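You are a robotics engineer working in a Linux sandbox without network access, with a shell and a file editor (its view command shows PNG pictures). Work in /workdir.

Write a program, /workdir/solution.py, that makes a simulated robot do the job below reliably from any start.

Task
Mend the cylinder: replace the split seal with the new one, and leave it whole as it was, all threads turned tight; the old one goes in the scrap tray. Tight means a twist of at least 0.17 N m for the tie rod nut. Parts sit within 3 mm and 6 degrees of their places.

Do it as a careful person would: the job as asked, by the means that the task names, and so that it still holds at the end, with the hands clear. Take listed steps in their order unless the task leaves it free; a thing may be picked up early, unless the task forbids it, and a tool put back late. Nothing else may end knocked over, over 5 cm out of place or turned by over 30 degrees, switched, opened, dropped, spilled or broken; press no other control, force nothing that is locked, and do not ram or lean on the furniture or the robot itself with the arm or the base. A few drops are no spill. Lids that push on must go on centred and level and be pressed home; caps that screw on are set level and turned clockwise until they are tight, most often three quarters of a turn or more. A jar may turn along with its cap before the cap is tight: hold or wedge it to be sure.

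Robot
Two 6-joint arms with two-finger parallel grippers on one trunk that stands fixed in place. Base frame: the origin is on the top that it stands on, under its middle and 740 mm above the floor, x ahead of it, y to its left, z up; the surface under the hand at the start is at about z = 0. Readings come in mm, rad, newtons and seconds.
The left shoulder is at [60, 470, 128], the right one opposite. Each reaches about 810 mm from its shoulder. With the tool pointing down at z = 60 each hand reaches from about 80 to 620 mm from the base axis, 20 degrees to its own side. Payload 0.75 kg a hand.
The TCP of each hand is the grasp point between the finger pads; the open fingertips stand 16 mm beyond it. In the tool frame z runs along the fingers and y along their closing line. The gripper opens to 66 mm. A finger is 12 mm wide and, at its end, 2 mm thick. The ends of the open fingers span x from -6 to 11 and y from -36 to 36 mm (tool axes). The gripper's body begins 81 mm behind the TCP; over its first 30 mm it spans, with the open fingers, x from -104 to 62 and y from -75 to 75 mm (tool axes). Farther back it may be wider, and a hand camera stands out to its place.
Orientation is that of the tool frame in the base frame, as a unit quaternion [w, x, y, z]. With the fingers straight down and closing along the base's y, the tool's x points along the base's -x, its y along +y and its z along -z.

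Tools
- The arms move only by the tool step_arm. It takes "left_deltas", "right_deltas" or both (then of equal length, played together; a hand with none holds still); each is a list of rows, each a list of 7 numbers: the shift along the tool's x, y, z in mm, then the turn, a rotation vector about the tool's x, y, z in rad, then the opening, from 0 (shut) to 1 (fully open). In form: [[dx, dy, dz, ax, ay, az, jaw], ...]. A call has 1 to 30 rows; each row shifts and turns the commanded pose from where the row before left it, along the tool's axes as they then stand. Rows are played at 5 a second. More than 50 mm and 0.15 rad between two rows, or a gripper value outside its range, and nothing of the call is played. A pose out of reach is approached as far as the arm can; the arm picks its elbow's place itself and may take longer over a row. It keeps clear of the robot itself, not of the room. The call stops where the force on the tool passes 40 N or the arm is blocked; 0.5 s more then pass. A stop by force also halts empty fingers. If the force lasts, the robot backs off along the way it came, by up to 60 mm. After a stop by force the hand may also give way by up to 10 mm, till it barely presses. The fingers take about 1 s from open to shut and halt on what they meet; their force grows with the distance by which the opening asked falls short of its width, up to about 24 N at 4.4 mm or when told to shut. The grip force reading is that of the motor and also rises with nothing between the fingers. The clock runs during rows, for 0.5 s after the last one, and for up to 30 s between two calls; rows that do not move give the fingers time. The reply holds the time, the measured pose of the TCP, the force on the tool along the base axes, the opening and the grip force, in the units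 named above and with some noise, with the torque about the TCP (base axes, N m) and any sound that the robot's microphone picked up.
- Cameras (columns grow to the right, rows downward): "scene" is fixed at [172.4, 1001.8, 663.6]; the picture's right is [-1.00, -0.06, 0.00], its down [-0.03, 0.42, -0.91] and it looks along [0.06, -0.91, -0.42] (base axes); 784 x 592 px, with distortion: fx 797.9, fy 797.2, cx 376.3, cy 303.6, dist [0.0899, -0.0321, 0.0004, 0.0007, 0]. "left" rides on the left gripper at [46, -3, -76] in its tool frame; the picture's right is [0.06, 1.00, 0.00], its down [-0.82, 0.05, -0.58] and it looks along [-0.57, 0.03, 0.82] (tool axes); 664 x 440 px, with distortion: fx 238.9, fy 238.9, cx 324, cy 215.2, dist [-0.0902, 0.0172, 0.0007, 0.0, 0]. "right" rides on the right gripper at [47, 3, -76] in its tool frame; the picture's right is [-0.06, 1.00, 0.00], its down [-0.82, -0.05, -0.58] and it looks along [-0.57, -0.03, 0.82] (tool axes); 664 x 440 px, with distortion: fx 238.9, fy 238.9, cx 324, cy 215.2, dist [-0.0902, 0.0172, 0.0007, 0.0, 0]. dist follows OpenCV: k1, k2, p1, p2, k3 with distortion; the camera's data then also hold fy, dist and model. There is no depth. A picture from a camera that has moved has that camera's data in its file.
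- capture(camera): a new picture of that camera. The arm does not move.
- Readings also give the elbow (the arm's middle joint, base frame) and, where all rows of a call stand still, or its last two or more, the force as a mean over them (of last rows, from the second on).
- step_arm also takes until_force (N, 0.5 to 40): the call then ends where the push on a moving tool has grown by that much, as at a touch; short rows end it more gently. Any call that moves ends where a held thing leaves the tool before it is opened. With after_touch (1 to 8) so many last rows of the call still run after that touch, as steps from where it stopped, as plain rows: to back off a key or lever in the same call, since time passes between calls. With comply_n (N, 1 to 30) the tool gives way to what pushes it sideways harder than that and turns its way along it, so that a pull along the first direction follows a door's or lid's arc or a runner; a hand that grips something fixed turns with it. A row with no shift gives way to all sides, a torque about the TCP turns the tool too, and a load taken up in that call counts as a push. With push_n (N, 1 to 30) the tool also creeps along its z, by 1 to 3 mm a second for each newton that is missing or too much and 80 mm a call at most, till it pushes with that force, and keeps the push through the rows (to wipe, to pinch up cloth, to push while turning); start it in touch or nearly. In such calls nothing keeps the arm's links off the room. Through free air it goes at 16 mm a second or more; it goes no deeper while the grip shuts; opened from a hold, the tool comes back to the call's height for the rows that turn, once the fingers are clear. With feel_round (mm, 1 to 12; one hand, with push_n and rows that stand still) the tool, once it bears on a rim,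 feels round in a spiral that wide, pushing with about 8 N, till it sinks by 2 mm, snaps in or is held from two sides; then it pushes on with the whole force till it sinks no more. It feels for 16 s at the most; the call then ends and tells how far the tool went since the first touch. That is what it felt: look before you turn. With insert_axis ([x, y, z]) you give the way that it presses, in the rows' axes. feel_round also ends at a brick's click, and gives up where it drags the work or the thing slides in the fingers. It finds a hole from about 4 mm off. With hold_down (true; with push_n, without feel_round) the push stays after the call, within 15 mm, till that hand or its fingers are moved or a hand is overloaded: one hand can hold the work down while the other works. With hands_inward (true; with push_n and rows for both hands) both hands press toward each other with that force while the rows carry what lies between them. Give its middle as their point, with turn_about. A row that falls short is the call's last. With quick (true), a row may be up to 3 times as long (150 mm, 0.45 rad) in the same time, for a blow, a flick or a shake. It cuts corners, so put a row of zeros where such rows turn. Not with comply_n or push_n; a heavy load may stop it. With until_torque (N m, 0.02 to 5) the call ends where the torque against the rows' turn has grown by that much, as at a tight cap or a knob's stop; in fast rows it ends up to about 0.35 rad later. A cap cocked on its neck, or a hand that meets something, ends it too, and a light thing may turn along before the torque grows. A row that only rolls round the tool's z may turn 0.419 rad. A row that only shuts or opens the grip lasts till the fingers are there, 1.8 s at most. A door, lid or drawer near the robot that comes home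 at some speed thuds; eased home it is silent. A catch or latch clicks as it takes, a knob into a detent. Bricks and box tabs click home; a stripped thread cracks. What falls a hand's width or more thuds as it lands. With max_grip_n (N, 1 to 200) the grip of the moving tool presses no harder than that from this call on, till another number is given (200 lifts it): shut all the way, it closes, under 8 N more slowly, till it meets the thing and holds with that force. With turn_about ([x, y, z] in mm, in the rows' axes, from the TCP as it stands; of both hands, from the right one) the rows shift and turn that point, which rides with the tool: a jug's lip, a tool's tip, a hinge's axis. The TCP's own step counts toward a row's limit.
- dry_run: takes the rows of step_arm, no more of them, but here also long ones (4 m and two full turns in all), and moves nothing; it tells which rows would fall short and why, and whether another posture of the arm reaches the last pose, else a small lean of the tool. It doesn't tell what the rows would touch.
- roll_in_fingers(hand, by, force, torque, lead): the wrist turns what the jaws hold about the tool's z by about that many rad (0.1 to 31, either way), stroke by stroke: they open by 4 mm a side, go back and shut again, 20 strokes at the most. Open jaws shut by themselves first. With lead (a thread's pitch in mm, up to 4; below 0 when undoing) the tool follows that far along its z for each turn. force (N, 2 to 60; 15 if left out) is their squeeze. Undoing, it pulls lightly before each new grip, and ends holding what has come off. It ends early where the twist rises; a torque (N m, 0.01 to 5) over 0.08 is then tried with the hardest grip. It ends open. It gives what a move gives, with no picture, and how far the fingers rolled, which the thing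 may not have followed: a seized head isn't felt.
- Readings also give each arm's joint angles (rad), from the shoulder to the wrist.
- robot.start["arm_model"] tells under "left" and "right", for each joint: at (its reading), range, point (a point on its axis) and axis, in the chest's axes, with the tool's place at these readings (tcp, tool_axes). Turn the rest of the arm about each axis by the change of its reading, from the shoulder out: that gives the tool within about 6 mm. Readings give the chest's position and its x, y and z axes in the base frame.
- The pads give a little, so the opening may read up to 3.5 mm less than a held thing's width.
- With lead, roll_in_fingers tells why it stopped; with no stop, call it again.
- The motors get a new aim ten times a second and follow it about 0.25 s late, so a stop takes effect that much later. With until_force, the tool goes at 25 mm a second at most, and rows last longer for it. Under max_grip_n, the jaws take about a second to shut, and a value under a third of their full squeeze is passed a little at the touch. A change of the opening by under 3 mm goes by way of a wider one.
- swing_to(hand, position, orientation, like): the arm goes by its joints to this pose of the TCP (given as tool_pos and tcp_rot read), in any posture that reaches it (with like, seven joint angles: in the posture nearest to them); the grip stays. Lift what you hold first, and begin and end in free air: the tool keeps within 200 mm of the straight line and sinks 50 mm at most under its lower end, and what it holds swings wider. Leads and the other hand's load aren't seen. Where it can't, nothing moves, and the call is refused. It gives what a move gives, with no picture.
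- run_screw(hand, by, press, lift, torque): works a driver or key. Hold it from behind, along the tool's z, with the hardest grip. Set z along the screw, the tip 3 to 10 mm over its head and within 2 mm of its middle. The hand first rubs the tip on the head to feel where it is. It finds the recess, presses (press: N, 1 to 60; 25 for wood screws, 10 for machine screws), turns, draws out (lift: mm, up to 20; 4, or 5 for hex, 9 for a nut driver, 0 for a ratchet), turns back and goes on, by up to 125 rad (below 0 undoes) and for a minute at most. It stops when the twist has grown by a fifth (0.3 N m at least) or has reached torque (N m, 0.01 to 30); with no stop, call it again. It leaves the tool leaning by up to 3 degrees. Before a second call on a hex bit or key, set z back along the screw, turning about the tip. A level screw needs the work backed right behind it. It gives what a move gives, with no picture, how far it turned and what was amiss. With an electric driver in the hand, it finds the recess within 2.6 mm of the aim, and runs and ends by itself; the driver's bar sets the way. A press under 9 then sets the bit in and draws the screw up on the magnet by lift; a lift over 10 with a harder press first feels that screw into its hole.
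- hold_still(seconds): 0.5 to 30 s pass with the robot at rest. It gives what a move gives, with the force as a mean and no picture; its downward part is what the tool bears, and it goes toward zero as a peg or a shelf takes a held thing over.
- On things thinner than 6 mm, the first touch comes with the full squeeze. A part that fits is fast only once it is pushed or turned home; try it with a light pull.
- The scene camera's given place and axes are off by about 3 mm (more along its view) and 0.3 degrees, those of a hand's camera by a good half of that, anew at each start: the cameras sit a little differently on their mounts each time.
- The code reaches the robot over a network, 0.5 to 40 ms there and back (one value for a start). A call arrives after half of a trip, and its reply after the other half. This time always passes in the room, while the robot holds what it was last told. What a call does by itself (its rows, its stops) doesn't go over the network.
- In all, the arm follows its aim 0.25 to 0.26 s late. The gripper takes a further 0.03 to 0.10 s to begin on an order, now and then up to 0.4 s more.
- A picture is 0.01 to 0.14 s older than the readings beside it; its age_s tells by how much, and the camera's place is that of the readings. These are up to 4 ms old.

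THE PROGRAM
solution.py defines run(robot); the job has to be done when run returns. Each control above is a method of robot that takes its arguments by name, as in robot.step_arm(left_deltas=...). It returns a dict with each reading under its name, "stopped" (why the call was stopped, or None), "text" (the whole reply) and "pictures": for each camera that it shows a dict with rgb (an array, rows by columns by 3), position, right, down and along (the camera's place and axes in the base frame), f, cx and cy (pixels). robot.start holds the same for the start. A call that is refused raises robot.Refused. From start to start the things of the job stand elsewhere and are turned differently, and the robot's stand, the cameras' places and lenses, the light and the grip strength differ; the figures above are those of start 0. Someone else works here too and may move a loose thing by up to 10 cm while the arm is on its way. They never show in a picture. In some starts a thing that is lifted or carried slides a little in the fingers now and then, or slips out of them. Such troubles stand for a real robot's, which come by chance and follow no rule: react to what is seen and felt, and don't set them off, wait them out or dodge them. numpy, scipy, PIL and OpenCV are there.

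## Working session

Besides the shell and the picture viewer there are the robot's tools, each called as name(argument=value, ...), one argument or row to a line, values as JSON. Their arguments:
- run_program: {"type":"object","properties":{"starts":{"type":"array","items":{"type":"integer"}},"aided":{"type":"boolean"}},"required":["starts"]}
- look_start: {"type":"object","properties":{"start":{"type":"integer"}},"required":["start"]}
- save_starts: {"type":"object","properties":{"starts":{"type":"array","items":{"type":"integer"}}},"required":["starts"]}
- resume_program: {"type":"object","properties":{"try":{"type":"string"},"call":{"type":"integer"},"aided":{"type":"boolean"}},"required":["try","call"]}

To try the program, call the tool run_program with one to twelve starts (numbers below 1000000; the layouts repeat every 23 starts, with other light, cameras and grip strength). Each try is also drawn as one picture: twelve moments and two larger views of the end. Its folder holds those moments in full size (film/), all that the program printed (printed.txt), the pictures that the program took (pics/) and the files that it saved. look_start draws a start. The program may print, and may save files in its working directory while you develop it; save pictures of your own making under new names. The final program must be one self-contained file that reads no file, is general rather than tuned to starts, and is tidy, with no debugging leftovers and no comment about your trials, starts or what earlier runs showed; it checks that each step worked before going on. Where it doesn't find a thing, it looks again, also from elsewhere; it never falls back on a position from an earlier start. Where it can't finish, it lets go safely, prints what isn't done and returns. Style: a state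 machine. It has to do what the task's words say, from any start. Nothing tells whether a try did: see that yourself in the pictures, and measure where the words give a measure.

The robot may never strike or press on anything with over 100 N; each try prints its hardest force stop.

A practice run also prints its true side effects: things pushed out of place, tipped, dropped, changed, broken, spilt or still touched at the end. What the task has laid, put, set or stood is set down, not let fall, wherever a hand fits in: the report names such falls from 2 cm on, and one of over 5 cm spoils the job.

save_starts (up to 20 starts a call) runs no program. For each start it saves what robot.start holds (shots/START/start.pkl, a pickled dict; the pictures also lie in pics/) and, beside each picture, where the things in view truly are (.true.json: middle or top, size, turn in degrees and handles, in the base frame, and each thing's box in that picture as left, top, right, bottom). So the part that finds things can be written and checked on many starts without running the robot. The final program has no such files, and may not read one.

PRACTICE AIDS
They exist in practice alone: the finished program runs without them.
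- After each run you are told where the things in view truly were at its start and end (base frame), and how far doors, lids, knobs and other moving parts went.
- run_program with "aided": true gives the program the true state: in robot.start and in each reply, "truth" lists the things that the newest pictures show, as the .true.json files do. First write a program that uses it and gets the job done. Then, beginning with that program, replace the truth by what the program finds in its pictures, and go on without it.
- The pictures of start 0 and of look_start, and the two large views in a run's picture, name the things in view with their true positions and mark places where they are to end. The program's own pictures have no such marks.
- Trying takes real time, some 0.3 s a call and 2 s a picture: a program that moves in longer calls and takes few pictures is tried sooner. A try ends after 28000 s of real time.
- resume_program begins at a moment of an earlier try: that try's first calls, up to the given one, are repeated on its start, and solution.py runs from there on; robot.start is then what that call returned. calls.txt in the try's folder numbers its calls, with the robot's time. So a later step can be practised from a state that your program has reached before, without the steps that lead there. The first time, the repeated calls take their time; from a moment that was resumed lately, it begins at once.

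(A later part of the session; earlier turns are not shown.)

```bash
cd /workdir; cat src/i_job.py dev/hook.py
```

```text
# --------------------------------------------------------------------------------------
# The job, as a state machine
# --------------------------------------------------------------------------------------


class State(Enum):
    SURVEY = auto()     # find the cylinder, the new seal, the tray and the free room
    CHOOSE = auto()     # pick the part whose turn it is
    UNSCREW = auto()    # turn a nut off its thread
    GRIP = auto()       # take hold of a part on the cylinder
    LIFT = auto()       # lift the held part clear, and see where it is to go
    PARK = auto()       # set it down on the bench
    SCRAP = auto()      # lay it in the scrap tray
    FETCH = auto()      # pick a part up from the bench
    FIT = auto()        # put it on the cylinder
    SCREW = auto()      # run a nut down to its seat
    TIGHTEN = auto()    # turn a nut tight
    SEARCH = auto()     # look for a part that is not where it was
    RECOVER = auto()    # get the hand free after a step that failed
    GIVE_UP = auto()
    FINISH = auto()
    DONE = auto()


class Job:
    OVER_ROD = 205.0            # the height of the tool at which the fingers pass over the piston rod
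    SWING = 2.85                # how far the wrist turns each way in a stroke
    TIGHT, ENOUGH = 0.215, 0.3  # twists as read, with the wrist's friction: the least to accept, and the most to give
    PATIENCE, STEPS = 8, 400    # the most failures with one part, and the most steps in all

    def __init__(self, robot):
        self.cell = Cell(robot)
        self.planner = Planner(self.cell)
        self.part, self.surveyed, self.failures = None, False, []

    def run(self):
        state = State.SURVEY
        for _ in range(self.STEPS):
            state = self.step(state)
            if state is State.DONE:
                return
        self.step(State.GIVE_UP)
        self.step(State.FINISH)

    def step(self, state):
        """Does the work of one state and gives the next."""
        try:
            return getattr(self, state.name.lower())()
        except (Trouble, self.cell.robot.Refused) as trouble:
            print(f"{state.name.lower()}: {trouble}")
            self.failures.append(self.part)
            if state in (State.GIVE_UP, State.FINISH):
                return State.FINISH if state is State.GIVE_UP else State.DONE
            return State.RECOVER if self.failures.count(self.part) < self.PATIENCE else State.GIVE_UP

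    # Finding things

    def survey(self):
        cell = self.cell
        for arm in cell.arms:
            cell.hover(arm, 400, 300)
            if not arm.calibrate(View(cell.robot.start["pictures"][arm.side])) and not arm.calibrate(arm.look()):
                raise Trouble(f"the {arm.side} camera does not show its fingers")
        views = [View(cell.robot.capture(camera="scene")["pictures"]["scene"])]
        if not any(map(cell.see_cylinder, views)) and not any(cell.see_cylinder(arm.look()) for arm in cell.tour()):
            raise Trouble("the cylinder is not found")
        self.list_parts()
        views += [cell.sight(35) for _ in cell.tour()]
        self.new_seal.where = Where.LOST
        if not cell.see_standing(views, self.new_seal, 450) | cell.see_tray(views, cell.cylinder, 500):
            raise Trouble("neither the new seal nor the scrap tray is found")
        cell.map_bench(views)
        if cell.tray is None:
            self.find_tray(cell.cylinder, 500)
        self.planner.reserve(self.old_seal, self.new_seal)
        self.surveyed = True
        return State.CHOOSE

    def list_parts(self):
        cylinder = self.cell.cylinder
        self.nuts = [Part(f"nut {k + 1}", NUT_KIND, cylinder, TIE_RODS[i]) for k, i in enumerate((0, 2, 1, 3))]
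        self.head, self.barrel = Part("head", HEAD_KIND, cylinder), Part("barrel", BARREL_KIND, cylinder)
        self.old_seal, self.new_seal = Part("split seal", OLD_SEAL_KIND, cylinder), Part("new seal", NEW_SEAL_KIND, cylinder)
        self.cell.parts = [*self.nuts, self.head, self.barrel, self.old_seal, self.new_seal]

    def views_around(self, place):
        """Views down on the bench, from over a place and from ever farther round it."""
        for offset in (np.zeros(2), *circle(130, 4), *circle(280, 8)):
            found = self.planner.viewpoint(pose([*offset, 0]) @ place)
            if found:
                arm, tool = found
                self.cell.use(arm)
                self.cell.travel(tool)
                yield self.cell.sight(20)

    def find_tray(self, around, reach):
        if not any(self.cell.see_tray([view], around, reach) for view in self.views_around(around)):
            raise Trouble("the scrap tray is not found")

    def search(self):
        cell, part = self.cell, self.part
        for view in self.views_around(part.pose):
            if apart(part.pose, part.home) < 15:
                seen = cell.see_mounted(view, part, part.kind.rest)
                if seen is not None:
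                    part.where, part.pose = Where.MOUNTED, raised(part.home, part.kind.rest)
                    return State.CHOOSE
            if cell.see_standing([view], part, 450):
                return State.CHOOSE
        raise Trouble(f"the {part.name} is not found")

    # The order of the work

    def pending(self):
        """The parts that still need work, in the order of the work, each with the state that begins it."""
        from_bench = {Where.ON_BENCH: State.FETCH, Where.LOST: State.SEARCH, Where.HELD: State.LIFT}
        work = [(part, State.SEARCH) for part in self.cell.parts if part.where is Where.LOST]
        if self.old_seal.where is Where.MOUNTED:
            work += [(nut, State.UNSCREW) for nut in self.nuts if nut.where is Where.MOUNTED]
            work += [(part, State.GRIP) for part in (self.head, self.barrel, self.old_seal) if part.where is Where.MOUNTED]
        for part in (self.old_seal, self.new_seal, self.barrel, self.head, *self.nuts):
            if part.where in from_bench:
                work.append((part, from_bench[part.where]))
            elif part.kind is NUT_KIND and part.rise > 0:
                work.append((part, State.SCREW))
        return work + [(nut, State.TIGHTEN) for nut in self.nuts if not nut.tight]

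    def choose(self):
        work = self.pending()
        if not work:
            return State.FINISH
        self.part, state = work[0]
        return state

    # Working at the cylinder

    def way_in(self, part, heading):
        """The tool's poses over the cylinder, and just clear of a part on it; a leaning hand comes from behind."""
        grip = part.grip(part.pose, heading)
        back = rot(Z * heading) @ X * (35 if part.kind.tilt > 0.5 else 0)
        return pose(Z * (self.OVER_ROD - grip[2, 3]) - back) @ grip, raised(grip, part.kind.clear)

    def reach_in(self, part):
        """Brings the open fingers round a part on the cylinder, unless they are there."""
        cell, arm = self.cell, self.cell.arm
        heading = yaw_of(arm.tool)
        if np.linalg.norm(difference(part.grip(part.pose, heading), arm.tool)[:3]) > 8:
            grip = self.planner.removal(part)
            arm, heading = grip.arm, grip.heading
            cell.use(arm)
            arm.set_jaw(part.kind.opening)
            high, near = self.way_in(part, heading)
            cell.travel(high)
            cell.sight(20, needed=True)
            for share in (0.5, 1) if high[2, 3] - near[2, 3] > 60 else (1,):
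                arm.move(between(high, near, share), 10)
                view = cell.sight(needed=True)
            if part.kind is NUT_KIND and part.rise > 0:
                self.measure(view, part)
            arm.settle(near, part.kind.pad, (0.9, 0.9, 6))
            self.descend(part.grip(part.pose, heading), part)
        arm.settle(part.grip(part.pose, heading), part.kind.pad)

    def descend(self, grip, part):
        """Lowers the open fingers round a part, and makes sure that they have not landed on something."""
        arm = self.cell.arm
        arm.move(grip, 5, touching=True)
        if arm.tool[2, 3] > grip[2, 3] + 10:
            raise Trouble(f"the fingers do not go down round the {part.name}")

    def measure(self, view, nut):
        """Takes from a view how far a nut stands over its seat."""
        seen = self.cell.see_mounted(view, nut, nut.rise, 4)
        if seen is not None:
            nut.pose = raised(nut.home, np.clip(seen[2, 3] - nut.home[2, 3], 0.1, THREAD))

    def draw_back(self, part):
        """Takes the open fingers off a part on the cylinder. Gives the view from just over it."""
        arm = self.cell.arm
        high, near = self.way_in(part, yaw_of(arm.tool))
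        arm.move(near, 6, touching=True)
        view = self.cell.sight()
        arm.move(high, 12)
        return view

    def regrip(self, nut, twist):
        """Turns the open fingers round a nut until the wrist has a twist, and shuts them on it."""
        arm = self.cell.arm
        arm.relax(nut.grip(nut.pose, yaw_of(arm.tool)))
        arm.roll(twist - arm.twist)
        arm.set_jaw(0)
        if not self.cell.holds(nut):
            raise Trouble(f"the fingers shut to {arm.opening:.0f} mm, not on {nut.name}")

    def unscrew(self):
        cell, nut = self.cell, self.part
        self.reach_in(nut)
        arm, rise, nut.tight = cell.arm, nut.rise, False
        for _ in range(12):
            self.regrip(nut, self.SWING)
            rise += arm.roll(-2 * self.SWING) * PITCH / (2 * np.pi)
            nut.pose = raised(nut.home, min(rise, THREAD))
            if rise > THREAD + 0.4:
                break
            arm.set_jaw(nut.kind.opening)
        cell.take(nut)
        start = arm.tool
        arm.move(raised(start, 11), 4, touching=True)
        if arm.tool[2, 3] < start[2, 3] + 5 or not cell.holds(nut):
            arm.move(start, 4, touching=True)
            cell.let_go(Where.MOUNTED, raised(nut.home, THREAD / 2), nut.kind.opening)
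            raise Trouble(f"{nut.name} is still on its thread")
        return State.LIFT

    def grip(self):
        self.reach_in(self.part)
        self.cell.sight()
        self.cell.take(self.part)
        return State.LIFT

    def lift(self):
        cell, part, arm = self.cell, self.part, self.cell.arm
        if apart(cell.load, part.home) < 12:
            heading = yaw_of(arm.tool)
            for rise in (*sorted(part.kind.gates)[:-1], part.kind.hover):
                if rise > cell.load[2, 3] - part.home[2, 3] + 8:
                    arm.move(part.carried_to(raised(part.home, rise), heading), 5, touching=True)
                    cell.sight()
        else:
            cell.rise(max(0, 40 - cell.load[2, 3]), 8)
            cell.sight()
        if part is self.old_seal:
            return State.SCRAP if self.planner.at_tray(part, arm) else State.PARK
        if self.old_seal.where is Where.MOUNTED or self.planner.fitting(part) is None:
            return State.PARK
        return State.FIT

    def fit(self):
        cell, part, arm, kind = self.cell, self.part, self.cell.arm, self.part.kind
        heading = self.planner.fitting(part)

        def goal(rise, offset=(0, 0)):
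            place = pose([*offset, rise]) @ part.home
            return part.carried_to(place, None if kind is HEAD_KIND else heading)

        def lowered_to(rise, offset):
            arm.move(goal(max(rise, kind.rest - 5), offset), 4, touching=True)
            return cell.load[2, 3] - part.home[2, 3]
        cell.travel(goal(kind.hover + 4))
        cell.sight(20, needed=True)
        for gate in kind.gates:
            for offset in (np.zeros(2), np.zeros(2), *circle(1.3, 4)):
                arm.move(goal(gate + 6, offset), 6, touching=gate != kind.gates[0])
                cell.sight(needed=True)
                arm.settle(goal(gate + 6, offset), part.in_hand[:3, 3], (0.6, 0.6, 3))
                if lowered_to(gate - 12, offset) < max(gate - 4, (gate + kind.rest) / 2):
                    break
            else:
                raise Trouble(f"the {part.name} does not go down past {gate:.0f} mm over its seat")
        if lowered_to(-5, offset) > kind.rest + 2:
            arm.move(goal(kind.rest - 12), 3, touching=True)
        cell.sight()
        if cell.load[2, 3] - part.home[2, 3] > kind.rest + 2:
            raise Trouble(f"the {part.name} does not reach its seat")
        cell.let_go(Where.MOUNTED, raised(part.home, kind.rest), kind.opening)
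        if kind is not NUT_KIND:
            self.check_seated(self.draw_back(part), part)
        return State.CHOOSE

    def check_seated(self, view, part):
        seen = self.cell.see_mounted(view, part, 0)
        if seen is None or seen[2, 3] > part.home[2, 3] + 2.5:
            print(f"the {part.name} is not seen on its seat")

    def screw(self):
        cell, nut = self.cell, self.part
        self.reach_in(nut)
        arm = cell.arm
        for _ in range(9):
            self.regrip(nut, -self.SWING)
            turned = arm.roll(2 * self.SWING, until_torque=0.17)
            seated = bool(arm.stopped)
            nut.pose = raised(nut.home, max(0.1, nut.rise - turned * PITCH / (2 * np.pi)))
            arm.set_jaw(nut.kind.opening)
            if seated:
                break
        self.measure(self.draw_back(nut), nut)
        if nut.rise > 1.8:
            raise Trouble(f"{nut.name} has stopped {nut.rise:.1f} mm over its seat")
        nut.pose = nut.home
        return State.CHOOSE

    def tighten(self):
        """Turns a nut in small steps until the twist is enough or has stopped growing."""
        cell, nut = self.cell, self.part
        self.reach_in(nut)
        arm, twists = cell.arm, []
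        self.regrip(nut, -1.0)
        while arm.twist < self.SWING - 0.15 and sum(twist > 0.16 for twist in twists) < 6:
            arm.roll(0.1, pause=3)
            twists.append(arm.moment @ -arm.tool[:3, 2])
            if sum(twists[-2:]) / 2 > self.ENOUGH:
                break
        nut.tight = sum(sorted(twists)[-2:]) / 2 > self.TIGHT and cell.holds(nut)
        arm.set_jaw(nut.kind.opening)
        self.draw_back(nut)
        if not nut.tight:
            raise Trouble(f"the twist on {nut.name} has only reached {max(twists):.2f} N m")
        return State.CHOOSE

    # Working at the bench

    def park(self):
        cell, part, arm = self.cell, self.part, self.cell.arm
        place, heading = self.planner.parking(part)
        cell.travel(part.carried_to(raised(place, 25), heading))
        cell.sight()
        arm.move(part.carried_to(raised(place, -5), heading), 5, touching=True)
        if cell.load[2, 3] > 6 or not cell.holds(part):
            raise Trouble(f"the {part.name} does not come down on the bench")
        cell.let_go(Where.ON_BENCH, upright(cell.load), wide_opening(part))
        cell.rise(part.kind.clear + 25)
        if not cell.see_standing([cell.sight()], part, 60):
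            part.where = Where.LOST
        return State.CHOOSE

    def scrap(self):
        cell, seal, arm = self.cell, self.part, self.cell.arm
        grip = self.planner.at_tray(seal, arm)

        def goal(height):
            turned = pose(R=hand_axes(grip.heading, grip.tilt))
            hull = apply(turned @ seal.in_hand, seal.hull)
            return pose([*cell.tray[:2, 3] - hull[:, :2].mean(0), TRAY_FLOOR + height - hull[:, 2].min()]) @ turned
        cell.travel(goal(40))
        if not cell.tray_is_there(cell.sight()):
            cell.rise(60)
            self.find_tray(cell.tray, 200)
            return State.LIFT
        arm.move(goal(1), 5, touching=True)
        cell.let_go(Where.SCRAPPED, cell.load, FULL_OPENING)
        cell.rise(45)
        if not cell.see_in_tray(cell.sight(), seal):
            print("the split seal is not seen in the tray")
        return State.CHOOSE

    def fetch(self):
        cell, part = self.cell, self.part
        grip = self.planner.direct(part, part.pose) or self.planner.shifting(part)
        if not grip:
            raise Trouble(f"neither hand can get at the {part.name}")
        arm, planned = grip.arm, part.pose

        def goal(height):
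            return raised(part.grip(part.pose, grip.heading, grip.tilt), height)
        cell.use(arm)
        arm.set_jaw(wide_opening(part))
        cell.travel(goal(part.kind.clear + 35))
        for height in (part.kind.clear, None):
            if not cell.see_standing([cell.sight()], part, 130):
                part.where = Where.LOST
                return State.CHOOSE
            if apart(part.pose, planned) > 12:
                return State.CHOOSE
            if height:
                arm.move(goal(height), 8)
        arm.settle(goal(part.kind.clear), part.kind.pad, (0.9, 0.9, 6))
        self.descend(goal(0), part)
        arm.settle(goal(0), part.kind.pad, (0.7, 0.7, 2))
        cell.take(part)
        return State.LIFT

    # Ending

    def recover(self):
        cell, part, arm = self.cell, self.part, self.cell.arm
        if not self.surveyed:
            return State.SURVEY
        arm.relax()
        if cell.held and cell.holds(cell.held):
            return State.LIFT
        if cell.held:
            cell.let_go(Where.LOST, cell.load, part.kind.opening)
        arm.set_jaw(max(arm.jaw, part.kind.opening))
        arm.move(raised(arm.tool, max(0, self.OVER_ROD - arm.tool[2, 3])), 8, touching=True)
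        return State.CHOOSE

    def give_up(self):
        """Sets down what the hand holds, or lets go of it where it is if it is round the rods."""
        cell, part = self.cell, self.cell.held
        if part and apart(cell.load, part.home) < 12 and cell.load[2, 3] < part.home[2, 3] + part.kind.gates[0]:
            cell.let_go(Where.LOST, cell.load, part.kind.opening)
        elif part:
            self.park()
        elif self.part:
            cell.arm.set_jaw(max(cell.arm.jaw, self.part.kind.opening))
        return State.FINISH

    def finish(self):
        work = self.pending() if self.surveyed else []
        if not self.surveyed:
            print("Not done: the cylinder has not been touched.")
        elif work:
            print("Not done: " + ", ".join(f"{part.name} ({state.name.lower()})" for part, state in work))
        else:
            print("The cylinder has its new seal and is whole and tight; the split seal is in the scrap tray.")
        for arm in self.cell.arms if self.surveyed else ():
            self.cell.withdraw(arm)
        return State.DONE


def run(robot):
    Job(robot).run()
import pickle, os, sys, time, types, io
np.set_printoptions(suppress=True,linewidth=220,precision=1)
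LOG=open('log.txt','w',buffering=1)
def log(*a): print(*a,file=LOG)
DEG=np.array([1,1,1,57.3,57.3,57.3])
RESUME=None
class Spy:
    def __init__(s,robot,n=0): s.r=robot; s.n=n; s.start=robot.start; s.Refused=robot.Refused; s.truth=robot.start.get('truth'); s.t=0; s.calls=open('replies.txt','w',buffering=1); s.pic=None
    def __getattr__(s,k):
        if k.startswith('__'): raise AttributeError(k)
        def f(**kw):
            s.n+=1; r=getattr(s.r,k)(**kw)
            if k=='capture': s.truth=r.get('truth'); s.pic=r['pictures'][kw['camera']]
            s.t=r.get('time_s',s.t); side='left' if 'left_deltas' in kw or kw.get('hand')=='left' else 'right'
            extra=[l for l in r['text'].split('\n') if not l.startswith(('left_','right_','chest','time_s','left joints','right joints','stops so far'))]
            if k!='capture' and extra: log('   !',s.n,[e[:150] for e in extra])
            print(s.n,s.t,k,{a:(b if not a.endswith('deltas') else len(b)) for a,b in kw.items()},side,*([r.get(side+x) for x in ('_tool_pos','_ft_force','_moment','_width','_grasp_force')] if k!='capture' else []),file=s.calls)
            return r
        return f
    def true(s,name,near=None):
        L=[t for t in s.truth or [] if name in t['name'] and 'centre' in t]
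        if near is not None: L=sorted(L,key=lambda t:np.linalg.norm(np.array(t['centre'])-near))[:1]
        return [(t['centre'][:2],t['foot_top_z'],t['yaw'],t['tilt']) for t in L]
KINDS={k:v for k,v in list(globals().items()) if k.endswith('_KIND')}
def register():
    G=register.__globals__
    class M(types.ModuleType):
        def __getattr__(s,k):
            try: return G[k]
            except KeyError: raise AttributeError(k)
    sys.modules[G['__name__']]=M(G['__name__'])
class P(pickle.Pickler):
    def persistent_id(s,o):
        if isinstance(o,Spy): return 'robot'
        if isinstance(o,Kind): return next(k for k,v in KINDS.items() if v is o)
        if isinstance(o,Enum): return f'{type(o).__name__}.{o.name}'
class U(pickle.Unpickler):
    def persistent_load(s,k): return R if k=='robot' else eval(k)
    def find_class(s,m,n): return globals()[n] if n in ('Job','Cell','Planner','Part','Arm','Chain','PoseError','Room') else super().find_class(m,n)
def dump(o,name):
    import gzip
    with gzip.open(name,'wb',1) as f: P(f).dump(o)
def undump(name):
    import gzip
    return U(gzip.open(name,'rb')).load()
def tname(p): return p.name if p.kind is not NUT_KIND else 'nut'
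def wrap(cls,name):
    def deco(f):
        old=getattr(cls,name); setattr(cls,name,lambda *a,**k: f(old,*a,**k))
    return deco
def shift(cell): return getattr(cell,'shift',np.zeros(3))
def world(cell,T): return np.r_[T[:3,3]+shift(cell),np.degrees([yaw_of(T),lean_of(T)])]
@wrap(Job,'step')
def _(old,job,state):
    for a in job.cell.arms: a.reply=None
    job.cell.fixtures.field=None
    dump((job,state),f'state{R.n}.pkl') if state is not State.CHOOSE else None
    if state is not State.CHOOSE: log(f'== {state.name} {job.part and job.part.name} call {R.n} t {R.t} cpu {time.process_time():.0f}')
    n=len(job.failures); new=old(job,state)
    if len(job.failures)>n: log('   FAILED ->',new.name)
    return new
_print=print
def print(*a,**k):
    if 'file' not in k: _print('   PRINT',*a,file=LOG)
    _print(*a,**k)
@wrap(Cell,'see_cylinder')
def _(old,cell,view):
    ok=old(cell,view); t=R.true('piston rod')
    if ok and t: cell.shift=np.r_[np.array(t[0][0])-cell.cylinder[:2,3],0]
    log('  cylinder',ok and cell.cylinder[:3,3],ok and np.degrees(yaw_of(cell.cylinder)),t); return ok
FITS=[]
_Fit=Fit.__init__
def _init(s,*a,**k): _Fit(s,*a,**k); FITS.append(s)
Fit.__init__=_init
def fits():
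    r=' '.join(f'{f.support:.2f}/{f.count}' for f in FITS); FITS.clear(); return r
@wrap(Cell,'sight')
def _(old,cell,*a,**k):
    t=cell.arm.tool; FITS.clear(); p=cell.held; h=p and p.in_hand
    try: return old(cell,*a,**k)
    finally:
        a_=cell.arm
        log('  sight',R.n,a_.side[0],fits(),'fix',difference(a_.tool,t)*DEG,'at',a_.tool[:3,3]+shift(cell),*(('load',world(cell,cell.load),'slid',difference(p.in_hand,h)*DEG,R.true(tname(p),cell.load[:3,3])) if p else ()))
        pic=dict(R.pic); pic['rgb']=cv2.imencode('.png',np.asarray(pic['rgb']))[1]
        pickle.dump((pic,a_.tool@a_.mount,a_.tool,a_.opening,cell.cylinder,[(q.name,q.where.name,q.pose if q is not p else cell.load) for q in cell.parts],R.truth),open(f'view{R.n}.pkl','wb'))
@wrap(Cell,'see_standing')
def _(old,cell,views,part,reach):
    FITS.clear(); ok=old(cell,views,part,reach); log('  standing',part.name,ok,fits(),world(cell,part.pose),R.true(tname(part),part.pose[:3,3]),part.port); return ok
@wrap(Cell,'see_mounted')
def _(old,cell,view,part,*a):
    FITS.clear(); r=old(cell,view,part,*a); log('  mounted',part.name,fits(),r is not None and difference(r,part.home)*DEG,R.true(tname(part),part.home[:3,3]),R.true('piston rod')); return r
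@wrap(Cell,'see_tray')
def _(old,cell,*a):
    ok=old(cell,*a); log('  tray',ok,ok and world(cell,cell.tray),R.true('tray')); return ok
@wrap(Cell,'see_in_tray')
def _(old,cell,*a):
    FITS.clear(); ok=old(cell,*a); log('  in tray',ok,fits(),R.true('split'),R.true('tray')); return ok
@wrap(Cell,'travel')
def _(old,cell,goal):
    n=R.n; old(cell,goal); log('  travel',cell.arm.side[0],n,R.n,goal[:3,3]+shift(cell),'heading %.0f'%np.degrees(yaw_of(goal)),'q',np.round(cell.arm.angles,2).tolist(),'miss',difference(cell.arm.tool,goal)[:3])
@wrap(Arm,'settle')
def _(old,arm,goal,point=(0,0,0),*a,**k):
    n=R.n; ok=old(arm,goal,point,*a,**k); log('  settle',ok,R.n-n,difference(arm.tool@pose(point),goal@pose(point))*DEG); return ok
@wrap(Arm,'move')
def _(old,arm,goal,*a,**k):
    try: old(arm,goal,*a,**k)
    finally:
        if k.get('touching'): log('  move',R.n,'z %.1f'%goal[2,3],'miss',difference(arm.tool,goal)*DEG,'F',arm.force)
@wrap(Arm,'roll')
def _(old,arm,angle,*a,**k):
    r=old(arm,angle,*a,**k)
    if arm.jaw==0: log('  roll',R.n,'%.2f %.2f M %.2f w %.1f g %.1f'%(angle,r,arm.moment[2],arm.opening,arm.grip_force),arm.tool[:3,3])
    return r
@wrap(Cell,'take')
def _(old,cell,part):
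    try: old(cell,part)
    finally: log('  take',R.n,cell.arm.opening,cell.arm.grip_force,part.in_hand is not None and apply(part.in_hand,Z*part.kind.contact))
def run(robot):
    global R
    register()
    if 'arm_model' in robot.start:
        R=Spy(robot); Job(R).run()
    else:
        name,n=open('/workdir/dev/resume.txt').read().split(); R=Spy(robot,int(n)); job,state=undump(f'/workdir/runs/{name}/state{n}.pkl')
        for _ in range(job.STEPS):
            state=job.step(state)
            if state is State.DONE: break
    log('END',R.n,R.t,time.process_time())
```

```bash
cd /workdir; cat tools/nutfit2.py; echo ------; cat tools/ov.py; echo ------; cat tools/vis.py; echo -----; cat tools/mock.py; cat tools/mocks.sh tools/build.py; df -h /workdir /tmp | cat; du -sh runs
```

```text
from ov import *
D=pickle.load(open('/tmp/nutD.pkl','rb'))
D=[d for i,d in enumerate(D) if d[7]['tilt']<12 or i%4==0]
def held_fit(v,tool,T,solids,spread,pad,turn=0,search=6):
    to=np.kron(np.eye(2),tool[:3,:3]); to[:3,3:]=-cross_matrix(T[:3,3]-apply(tool,pad))@tool[:3,:3]
    return Fit([v],solids,nudged(T,to@[0,0,0,0,turn,0]),to@np.diag(np.square(spread))@to.T,(),search)
def ev(name,solids,spread,show=False):
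    E=[]
    for run,n,st,v,tool,C,T,t,rod in D:
        fs=[held_fit(v,tool,T,solids,spread,(0,0,10),a) for a in (0,-.13,.13,-.26,.26,-.39,.39)]
        f=max(fs,key=lambda f:f.support+.05*(f is fs[0])); P=f.pose
        up=P[:3,2]; fwd=-tool[:3,0]
        signed=np.degrees(np.arcsin(up@unit(np.array([*fwd[:2],0]))))
        E.append([t['tilt'],signed,apply(P,Z*11)[2]-t['centre'][2],f.support,f.count])
    E=np.array(E); lo=E[:,0]<=1; hi=E[:,0]>=3
    print(name,'level: signed %.1f+-%.1f max %.1f dz %.1f+-%.1f'%(E[lo,1].mean(),E[lo,1].std(),abs(E[lo,1]).max(),E[lo,2].mean(),E[lo,2].std()),'| tilted: err %.1f+-%.1f dz %.1f+-%.1f'%((E[hi,1]-E[hi,0]).mean(),(E[hi,1]-E[hi,0]).std(),E[hi,2].mean(),E[hi,2].std()),'sup %.2f min %.2f n %d'%(E[:,3].mean(),E[:,3].min(),E[:,4].mean()),lo.sum(),hi.sum())
    if show: print(E[hi][:,:4].round(1).T)
S=[2,1,3,.015,.12,.03]
for nm,ex in (('c+both',[Round(10.25,22,22.05,DARK,'b'),Round(4.15,22,22.05,DARK,'tb'),Round(5.5,22,22.05,DARK,'tb')]),
 ('cany+4.15',[Round(10.25,22,22.05,ANY,'b'),Round(4.15,22,22.05,DARK,'tb')]),
 ('cany+both',[Round(10.25,22,22.05,ANY,'b'),Round(4.15,22,22.05,DARK,'tb'),Round(5.5,22,22.05,DARK,'tb')]),
 ('c+4.15',[Round(10.25,22,22.05,DARK,'b'),Round(4.15,22,22.05,DARK,'tb')])): ev(nm,NUT+ex,S,nm=='cany+both')
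------
from vis import *
def load(run,n):
    pic,cam,tool,op,C,parts,truth=pickle.load(open(f'/workdir/runs/{run}/view{n}.pkl','rb'))
    pic['rgb']=cv2.imdecode(pic['rgb'],1)
    v=View(pic); v.camera=cam; Fingers(op).hide(v,tool); return v,tool,C,parts,truth
def draw(v,bodies,box=(0,0,664,440),sc=1,gamma=.7):
    d=[(v.project(apply(T,visible_edges(v,S,T,[b for b in bodies if b[0] is not S])[:,:3])),c) for (S,T),c in zip(bodies,[(0,0,255),(0,255,0),(255,0,255),(255,255,0)]*3)]
    return zoom(v.rgb,box,sc,gamma,0,d)
if __name__=='__main__':
    ims=[]
    for a in sys.argv[2:]:
        if '_' in a: run=a; continue
        v=load(run,a)[0]; ims.append(cv2.putText(zoom(v.rgb,(0,0,664,440),float(sys.argv[1]),.7,0),a,(5,15),0,.5,(0,255,255)))
    tile(ims,2 if len(ims)<5 else 3,'/workdir/v/a.png')
------
import sys,pickle,glob,os
sys.path.insert(0,'/workdir/tools')
for f in sorted(glob.glob('/workdir/src/*.py')): exec(open(f).read())
from zoom import *
np.set_printoptions(suppress=True,linewidth=200,precision=2)
-----
"""Kinematic mock: runs the state machine from survey checkpoints without vision or physics."""
import sys,glob,pickle,gzip,time,os
os.environ['OMP_NUM_THREADS']=os.environ['OPENBLAS_NUM_THREADS']='1'
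for f in sorted(glob.glob('/workdir/src/*.py')): exec(compile(open(f).read(),f,'exec'))
cv2.setNumThreads(1)
np.set_printoptions(suppress=True,linewidth=200,precision=2)
class Rb:
    class Refused(Exception): pass
class U(pickle.Unpickler):
    def persistent_load(s,k): return Rb if k=='robot' else eval(k)
    def find_class(s,m,n): return globals()[n] if n in ('Job','Cell','Planner','Part','Arm','Chain','PoseError','Room') else super().find_class(m,n)
def undump(name): return U(gzip.open(name,'rb')).load()
class G: job=None; rng=None; mover=0; notes=[]; worst=99; paths=[]; out=[]
def links(arm,q):
    c=arm.chain; T=np.eye(4); P=[]
    for axis,point,turn in zip(c.axes,c.points,q-c.rest):
        P.append(apply(T,point)); R=rot(axis*turn); T=T@pose(point-R@point,R)
    return np.array(P)
def play(s,path,touching=False,**o):
    room=G.job.cell.room(); room.heights[:90,:120]=0; room.heights[:90,240:]=0
    for q in path[::3]:
        P=links(s,q); pts=np.linspace(P[2],P[4],12)-Z*35; g=room.clearance(pts)-30
        if g<G.worst: G.worst=g; G.where=(s.side,s.tool_at(q)[:3,3].round(),G.state)
        G.elbow=min(G.elbow,q[2])
    s.angles=path[-1]
Arm.play=play; Arm.relax=lambda s,g=None:None
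def set_jaw(s,w,**o):
    s.jaw=min(w,66); s.opening=s.jaw if w else G.job.part.kind.width
Arm.set_jaw=set_jaw
def roll(s,a,pause=0,**o):
    s.angles=s.angles+np.r_[0,0,0,0,0,a*s.sense]; s.stopped=None; s.moment=np.array([0,0,.32])
    if o.get('until_torque') and G.job.part.rise<1.2: s.stopped='torque'
    return abs(a)
Arm.roll=roll
def settle(s,goal,*a,**k): s.angles=s.angles_for(goal,s.angles); return True
Arm.settle=settle
Cell.sight=lambda s,*a,**k:None
Cell.tray_is_there=lambda *a:True; Cell.see_in_tray=lambda *a:True
Cell.see_mounted=lambda s,v,p,rise,*a:raised(p.home,rise)
def see_standing(s,views,part,reach):
    part.where=Where.ON_BENCH
    if G.state=='FETCH' and G.mover and G.rng.random()<.25:
        G.mover-=1; room=s.room(part); r=np.linalg.norm(part.kind.corners,axis=1).max()
        for _ in range(50):
            T=pose([*(unit(G.rng.normal(size=2))*G.rng.uniform(40,100)),0])@part.pose
            if room.clearance(T[None,:3,3])>r+12 and T[0,3]>40: part.pose=T; G.out.append(f'moved {part.name} {T[:2,3].round()}'); break
    return True
Cell.see_standing=see_standing
_step=Job.step
def step(job,state):
    G.state=state.name; new=_step(job,state); c=job.cell
    if state.name in ('PARK','SCRAP','FETCH','GRIP','FIT') and (G.verbose or job.part.kind.tilt>.5): G.out.append(f'{state.name} {job.part.name} {c.arm.side[0]} {c.arm.tool[:2,3].round()} h{np.degrees(yaw_of(c.arm.tool)):.0f} t{np.pi-lean_of(c.arm.tool):.1f}'+(f' q{c.arm.angles}' if G.verbose else ''))
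    G.steps+=1; return new
Job.step=step
def print(*a): G.notes.append(' '.join(map(str,a)))
import builtins; say=builtins.print
def load(k):
    job=undump(glob.glob(f'/workdir/runs/018_start{k}/surveyed.pkl')[0] if k!=0 else '/workdir/runs/017_start0/state17.pkl')[0]
    f=job.cell.fixtures; f.heights[f.mask(column(circle(62),0))]=0; f.lean_back()
    for h in (*MAST_HULLS,*(apply(job.cell.cylinder,h) for h in FIXED_HULLS)): f.add(h)
    return job
def trial(k,seed=None,verbose=False,mover=0):
    job=G.job=load(k); G.rng=rng=np.random.default_rng(seed); G.notes=[]; G.out=[]; G.worst=99; G.where=None; G.elbow=9; G.steps=0; G.verbose=verbose; G.mover=mover; c=job.cell
    fresh=Job.__new__(Job); G.state='SURVEY'
    if seed is not None:
        job.new_seal.where=Where.SCRAPPED; c.tray=None; room=c.room()
        while True:
            a=rng.uniform(-2.2,-.9); T=pose(c.cylinder[:3,3]+rng.uniform(140,300)*np.array([np.cos(a),np.sin(a),0]),rot(Z*rng.uniform(0,3.14)))
            if room.clearance(apply(T,np.mgrid[-66:67:11,-56:57:14,0:1].reshape(3,-1).T))>6: break
        c.tray=T; room=c.room()
        while True:
            a=rng.uniform(0,6.28); T=pose(c.cylinder[:3,3]+rng.uniform(100,200)*np.array([np.cos(a),np.sin(a),0]))
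            if room.clearance(T[None,:3,3])>36 and T[0,3]>50: break
        job.new_seal.pose=T; job.new_seal.where=Where.ON_BENCH
    head=f'{k}/{seed} cyl {c.cylinder[:2,3].round()} tray {c.tray[:2,3].round()} seal {job.new_seal.pose[:2,3].round()}'
    t=time.process_time()
    job.planner.reserve(job.old_seal,job.new_seal); state=State.CHOOSE
    for _ in range(job.STEPS):
        state=job.step(state)
        if state is State.DONE: break
    ok=len(G.notes)==1 and G.notes[0].startswith('The cyl')
    say('OK ' if ok else 'BAD',head,'steps',G.steps,'link %.0f'%G.worst,G.where if G.worst<15 else '','elbow %.2f'%G.elbow,'cpu %.0f'%(time.process_time()-t),flush=True)
    if not ok: say('   ',[n[:90] for n in G.notes[:2]+G.notes[-1:]])
    if verbose: say('\n'.join(G.out))
    elif not ok or G.steps>73: say('   ','; '.join(G.out[:12]))
    return job
def draw(job,name,extra=()):
    r=job.cell.room(); im=cv2.applyColorMap(np.uint8(np.sqrt(r.heights/440)*255),cv2.COLORMAP_JET); im[r.heights==0]=255
    for p in extra:
        i,j=r.cells(p).T; im[i.clip(0,219),j.clip(0,359)]=0
    return cv2.putText(im[::-1,::-1].copy(),name,(5,15),0,.5,(255,255,255))
ALL=[0,*range(24,35)]
if __name__=='__main__':
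    for a in sys.argv[1:]:
        k,*s=a.split('/'); v=k.endswith('v'); trial(int(k.rstrip('v')),int(s[0]) if s else None,v,int(s[1]) if len(s)>1 else 0)
#!/bin/bash
cd /workdir/tools; printf '%s\n' "$@" | xargs -P2 -n1 python3 mock.py 2>&1 | cut -c1-${W:-380}
import sys,glob
parts=[open(f).read().strip('\n') for f in sorted(glob.glob('/workdir/src/*.py'))]
parts+=[open(f).read().strip('\n') for f in sys.argv[1:]]
open('/workdir/solution.py','w').write('\n\n\n'.join(parts)+'\n')
Filesystem      Size  Used Avail Use% Mounted on
/dev/vda        252G  3.5G   78G   5% /
/dev/vda        252G  3.5G   78G   5% /
2.0G	runs
```

```bash
cd /workdir; grep -n -A28 '== FIT nut' runs/020_start3/log.txt | cut -c1-210 | head -60; grep -n -A14 '== GRIP split' runs/020_start4/log.txt | cut -c1-220;  grep -n -A10 '== LIFT split' runs/020_start4/log.txt | cut -c1-260 | head -14
```

```text
290:== FIT nut 1 call 455 t 775.6 cpu 101
291-  travel l 455 456 [270.8  28.3 196.3] heading -65 q [1.14, 0.46, 1.02, 0.02, 1.61, 0.02] miss [-0.5 -1.2 -2.4]
292-  sight 457 l 1.00/36 0.75/351 fix [-0.1 -0.2 -0.2 -0.1  0.1 -0. ] at [270.2  26.9 193.7] load [ 270.4   26.8  167.5 -162.6    0.3] slid [ 0.1 -0.  -0.1 -0.   0.   0. ] [([270.0, 26.0], [168.0, 190.0], -136
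293-  sight 459 l 1.00/36 0.73/346 fix [ 0.2 -0.1  0.  -0.1 -0.1  0. ] at [270.3  27.7 170.6] load [ 270.3   27.7  144.6 -162.4    0.5] slid [ 0.1 -0.  -0.2 -0.   0.   0. ] [([270.0, 27.0], [144.0, 166.0], -135
294-  settle True 1 [ 0.5  0.  -2.5  0.1  0.3  0.2]
295-  move 461 z 160.0 miss [-0.   0.3  5.9 -0.5 -0.3  0.1] F [  9.2 -16.    5.3]
296-  move 462 z 160.0 miss [ 0.   0.4  5.6 -0.8 -0.1  0.1] F [ 1.7 -7.3 16.1]
297-  sight 463 l 1.00/36 0.75/352 fix [ 0.   0.   0.2 -0.1  0.   0. ] at [271.   28.5 165.8] load [ 270.9   28.4  139.8 -162.3    0.8] slid [ 0.5 -0.  -0.1 -0.   0.1  0. ] [([271.0, 28.0], [139.0, 161.0], -136
298-== SCREW nut 1 call 465 t 788.6 cpu 103
299-  settle True 0 [ 0.2  0.6  0.1 -0.7 -0.2  0. ]
300-  roll 469 5.70 5.69 M 0.04 w 22.1 g 26.7 [265.   36.  170.9]
301-  roll 474 5.70 5.69 M 0.02 w 22.0 g 25.7 [265.6  35.4 168.6]
302-  roll 479 5.70 5.68 M 0.01 w 21.9 g 26.0 [265.8  35.1 167.3]
303-  roll 484 5.70 5.68 M -0.03 w 22.2 g 26.0 [266.1  34.8 165.5]
304-  roll 489 5.70 5.69 M -0.01 w 21.8 g 26.1 [266.1  35.1 164.3]
305-  roll 494 5.70 5.68 M 0.06 w 21.5 g 26.4 [266.6  34.8 162.7]
306-   ! 499 ['stopped in row 14 (left hand): the torque grew by the amount asked; the commanded pose is now the measured one']
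307-  roll 499 5.70 5.03 M -0.15 w 20.7 g 26.1 [269.5  34.8 162. ]
308-  move 501 z 178.1 miss [-2.1  0.8 -1.2  0.3  0.6  0.8] F [-6.8 15.7 -6.1]
309-  sight 502 l 0.86/424 fix [-0.3 -0.1  0.1  0.  -0.1 -0. ] at [268.6  28.7 177. ]
310-  mounted nut 1 0.87/62 [-0.  -0.1 -0.  -0.3 -0.1  0. ] [([271.0, 28.0], [132.0, 154.0], 157.0, 0)] [([243.0, 0.0], [22.0, 175.0], -90.0, 1)]
311-== FETCH nut 2 call 503 t 856.2 cpu 103
312-  travel l 503 504 [255.5 392.4 300. ] heading -90 q [0.36, -0.51, 1.82, 0.04, 1.77, -1.19] miss [-2.7  3.2 -2.9]
313-  travel r 505 506 [ 289.7 -145.    82.7] heading -60 q [0.96, 0.22, 1.78, 0.01, 1.12, 1.96] miss [-0.2  0.2 -2.3]
314-  sight 507 r 1.00/35 fix [0. 0. 0. 0. 0. 0.] at [ 289.6 -144.7   80.4]
315-  standing nut 2 True 0.90/50 [ 289.9 -143.7    1.4  155.9    0. ] [([290.0, -144.0], [0.0, 22.0], 172.0, 0)] None
316-  sight 509 r 0.93/27 fix [0. 0. 0. 0. 0. 0.] at [ 288.7 -145.5   44.3]
317-  standing nut 2 True 0.89/63 [ 289.7 -143.7    1.3  155.9    0. ] [([290.0, -144.0], [0.0, 22.0], 172.0, 0)] None
318-  settle True 2 [-0.  -0.7 -4.3 -0.1  0.1  0.1]
--
324:== FIT nut 2 call 521 t 884.4 cpu 105
325-  travel r 521 523 [215.  -27.6 196.6] heading 72 q [1.24, 0.38, 1.14, 0.01, 1.59, -0.07] miss [ 0.2  0.9 -0.1]
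326-  sight 524 r 0.97/39 0.85/373 fix [-0.5 -0.6 -0.3  0.3 -0.2  0. ] at [214.7 -27.3 196.3] load [214.9 -27.6 169.5 -72.    0.4] slid [ 0.  -0.   0.1  0.1  0.  -0. ] [([215.0, -26.0], [169.0, 191.0], -56.0, 0
327-  sight 526 r 0.97/38 0.84/386 fix [-0.4 -0.1 -0.1  0.1 -0.1 -0. ] at [214.8 -27.  174.5] load [215.  -27.3 147.9 -71.8   0.3] slid [ 0.  -0.  -0.1  0.   0.  -0. ] [([216.0, -26.0], [147.0, 169.0], -56.0, 0
328-  settle True 3 [-0.  -0.4 -2.3 -0.1 -0.  -0.1]
329-  move 530 z 160.6 miss [-0.4 -0.6  4.9  0.2 -0.1 -0.1] F [ 1.8  8.1 18. ]
330-  move 531 z 160.6 miss [-0.5  0.2  4.   0.4 -0.1 -0. ] F [ 0.6  4.9 18.4]
331-  sight 532 r 1.00/39 0.83/387 fix [-0.  -0.1 -0.1  0.  -0.2  0. ] at [214.4 -27.6 164.5] load [214.1 -29.1 139.5 -72.1   0.2] slid [ 1.4  0.  -1.6  0.   0.4  0. ] [([215.0, -28.0], [139.0, 161.0], -57.0, 0
332-== SCREW nut 2 call 534 t 903.4 cpu 107
333-  settle True 0 [-0.4  0.5 -1.3  0.6 -0.4  0. ]
334-  roll 538 5.70 5.69 M 0.05 w 21.2 g 25.7 [209.3 -20.2 169.4]
335-  roll 543 5.70 5.69 M 0.07 w 21.2 g 26.1 [209.5 -19.7 164.6]
336-  roll 548 5.70 5.69 M 0.04 w 21.2 g 25.9 [209.5 -19.6 162.7]
337-  roll 553 5.70 5.70 M 0.06 w 21.1 g 25.7 [209.4 -19.6 161.9]
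338-  roll 558 5.70 5.68 M 0.07 w 21.1 g 25.7 [209.5 -19.9 160.6]
339-  roll 563 5.70 5.69 M 0.08 w 21.1 g 26.1 [209.4 -19.6 160. ]
340-   ! 568 ['stopped in row 6 (right hand): the torque grew by the amount asked; the commanded pose is now the measured one']
341-  roll 568 5.70 1.96 M -0.16 w 21.4 g 25.6 [209.5 -21.2 159.7]
342-  move 570 z 178.1 miss [-0.1 -0.2 -1.5 -0.3  0.  -0. ] F [-0.3 -3.7 -8. ]
343-  sight 571 r 0.86/406 fix [-0.3 -0.3  0.   0.1 -0.   0. ] at [214.7 -28.4 176.6]
344-  mounted nut 2 0.98/63 [ 0.2 -1.   1.7  0.2  0.  -0. ] [([215.0, -28.0], [132.0, 154.0], 48.0, 0)] [([243.0, 0.0], [22.0, 174.0], -90.0, 0)]
345-== FETCH nut 3 call 572 t 971.5 cpu 107
346-  travel r 572 573 [ 255.5 -407.6  300. ] heading 90 q [0.28, -0.49, 1.8, 0.03, 1.81, -1.34] miss [ 2.3 -2.3 -0.9]
347-  travel l 574 575 [349.8 120.2  81.4] heading 75 q [0.9, 0.39, 1.54, 0.02, 1.17, 2.21] miss [-0.8 -3.2 -2.7]
348-  sight 576 l 0.95/77 fix [ 0.  -0.7 -0.1 -0.1 -0.   0.1] at [349.  116.3  78.6]
349-  standing nut 3 True 0.92/49 [ 350.   119.1   -0.  -112.9    0. ] [([350.0, 120.0], [0.0, 22.0], -92.0, 0)] None
350-  sight 578 l 0.88/52 fix [ 0.1 -0.5 -0.   0.1 -0.   0. ] at [352.6 121.   43.8]
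351-  standing nut 3 True 0.90/62 [ 350.   119.     0.  -112.9    0. ] [([350.0, 120.0], [0.0, 22.0], -92.0, 0)] None
352-  settle True 1 [ 0.2  0.8 -3.1  0.4  0.4 -0. ]
--
159:== GRIP split seal call 293 t 546.6 cpu 81
160-  travel r 294 295 [273. -30. 205.] heading 135 q [0.8, 0.38, 1.42, 0.97, 1.4, -1.73] miss [0.  0.7 1.5]
161-  sight 296 r 0.83/137 fix [-0.3  0.9  0.2 -0.   0.2  0.2] at [272.7 -28.4 206.7]
162-  sight 298 r 0.80/434 fix [-0.5  0.1 -0.1  0.1 -0.   0. ] at [259.3 -16.2 144.6]
163-  sight 300 r 0.74/709 fix [ 0.1  0.2 -0.3  0.   0.  -0. ] at [247.3  -5.3  85.9]
164-  settle True 1 [ 0.3 -0.5 -1.6  0.2 -0.2 -0. ]
165-  move 302 z 67.2 miss [-0.7 -0.7  0.1  0.1  0.3  0.1] F [1.8 1.8 5. ]
166-  settle True 2 [ 0.2 -0.5 -1.8 -0.   0.1 -0.2]
167-  sight 305 r 0.65/854 fix [-0.   0.3 -0.1  0.1  0.1 -0. ] at [248.4  -5.4  65.3]
168-  take 307 48.4 32.7 [ 1.2 -0.  10.2]
169-== LIFT split seal call 307 t 566.6 cpu 83
170-  move 308 z 80.3 miss [  0.3   0.2 -11.   -0.9   0.2   0. ] F [ -0.1   4.  -12.8]
171-  sight 309 r 0.56/117 0.75/114 0.48/116 0.36/77 0.32/126 0.43/68 0.63/726 fix [-0.  -0.3 -0.2  0.   0.1  0. ] at [248.7  -5.6  69.1] load [248.1  -4.8  55.5   0.4   2.8] slid [ 2.4 -0.3 -6.5  0.   2.4 -0.6] [([243.0
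172-  move 310 z 127.5 miss [-0.5 -2.1 -1.  -0.4 -0.2  0.3] F [  1.7   1.8 -12.6]
173-  sight 311 r 0.69/102 0.82/340 fix [-0.1  0.1 -0.1  0.   0.   0. ] at [243.4  -3.2 126.4] load [242.5  -2.5 112.7   0.3   1.2] slid [ 0.3  0.3 -0.2 -0.1  0.3  0.9] [([238.0, 2.0], [110.0, 127.0], -90.0, 3)]
169:== LIFT split seal call 307 t 566.6 cpu 83
170-  move 308 z 80.3 miss [  0.3   0.2 -11.   -0.9   0.2   0. ] F [ -0.1   4.  -12.8]
171-  sight 309 r 0.56/117 0.75/114 0.48/116 0.36/77 0.32/126 0.43/68 0.63/726 fix [-0.  -0.3 -0.2  0.   0.1  0. ] at [248.7  -5.6  69.1] load [248.1  -4.8  55.5   0.4   2.8] slid [ 2.4 -0.3 -6.5  0.   2.4 -0.6] [([243.0, 0.0], [54.0, 68.0], -90.0, 1)]
172-  move 310 z 127.5 miss [-0.5 -2.1 -1.  -0.4 -0.2  0.3] F [  1.7   1.8 -12.6]
173-  sight 311 r 0.69/102 0.82/340 fix [-0.1  0.1 -0.1  0.   0.   0. ] at [243.4  -3.2 126.4] load [242.5  -2.5 112.7   0.3   1.2] slid [ 0.3  0.3 -0.2 -0.1  0.3  0.9] [([238.0, 2.0], [110.0, 127.0], -90.0, 3)]
174-  move 312 z 201.7 miss [-0.7 -1.4  0.7 -0.6 -0.1  0.4] F [ -0.1   0.3 -11.6]
175-  sight 313 r 0.71/165 0.38/66 fix [0. 0. 0. 0. 0. 0.] at [243.3  -2.4 202.4] load [242.7  -2.4 188.7   0.2   0.9] slid [ 0.5  0.3 -0.6 -0.   0.2  0.4] [([238.0, 3.0], [186.0, 203.0], -90.0, 3)]
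176-== SCRAP split seal call 313 t 576.0 cpu 84
177-  travel r 313 314 [ 176.9 -187.2   66.8] heading 165 q [0.87, 0.13, 2.11, 0.54, 1.19, -2.26] miss [ 0.9 -1.5  1.4]
178-  sight 315 r 0.71/164 0.60/141 fix [-0.4 -0.5  0.3  0.1  0.2 -0. ] at [ 177.5 -189.1   68.6] load [ 182.3 -190.8   55.8   27.1   24. ] slid [ 0.1  0.1 -0.1  0.   0.1 -0.2] [([173.0, -187.0], [39.0, 76.0], -62.0, 20)]
179-  move 316 z 27.8 miss [-1.5  5.3 15.6  1.4  0.2 -0.8] F [-0.2 -4.3 31.2]
```

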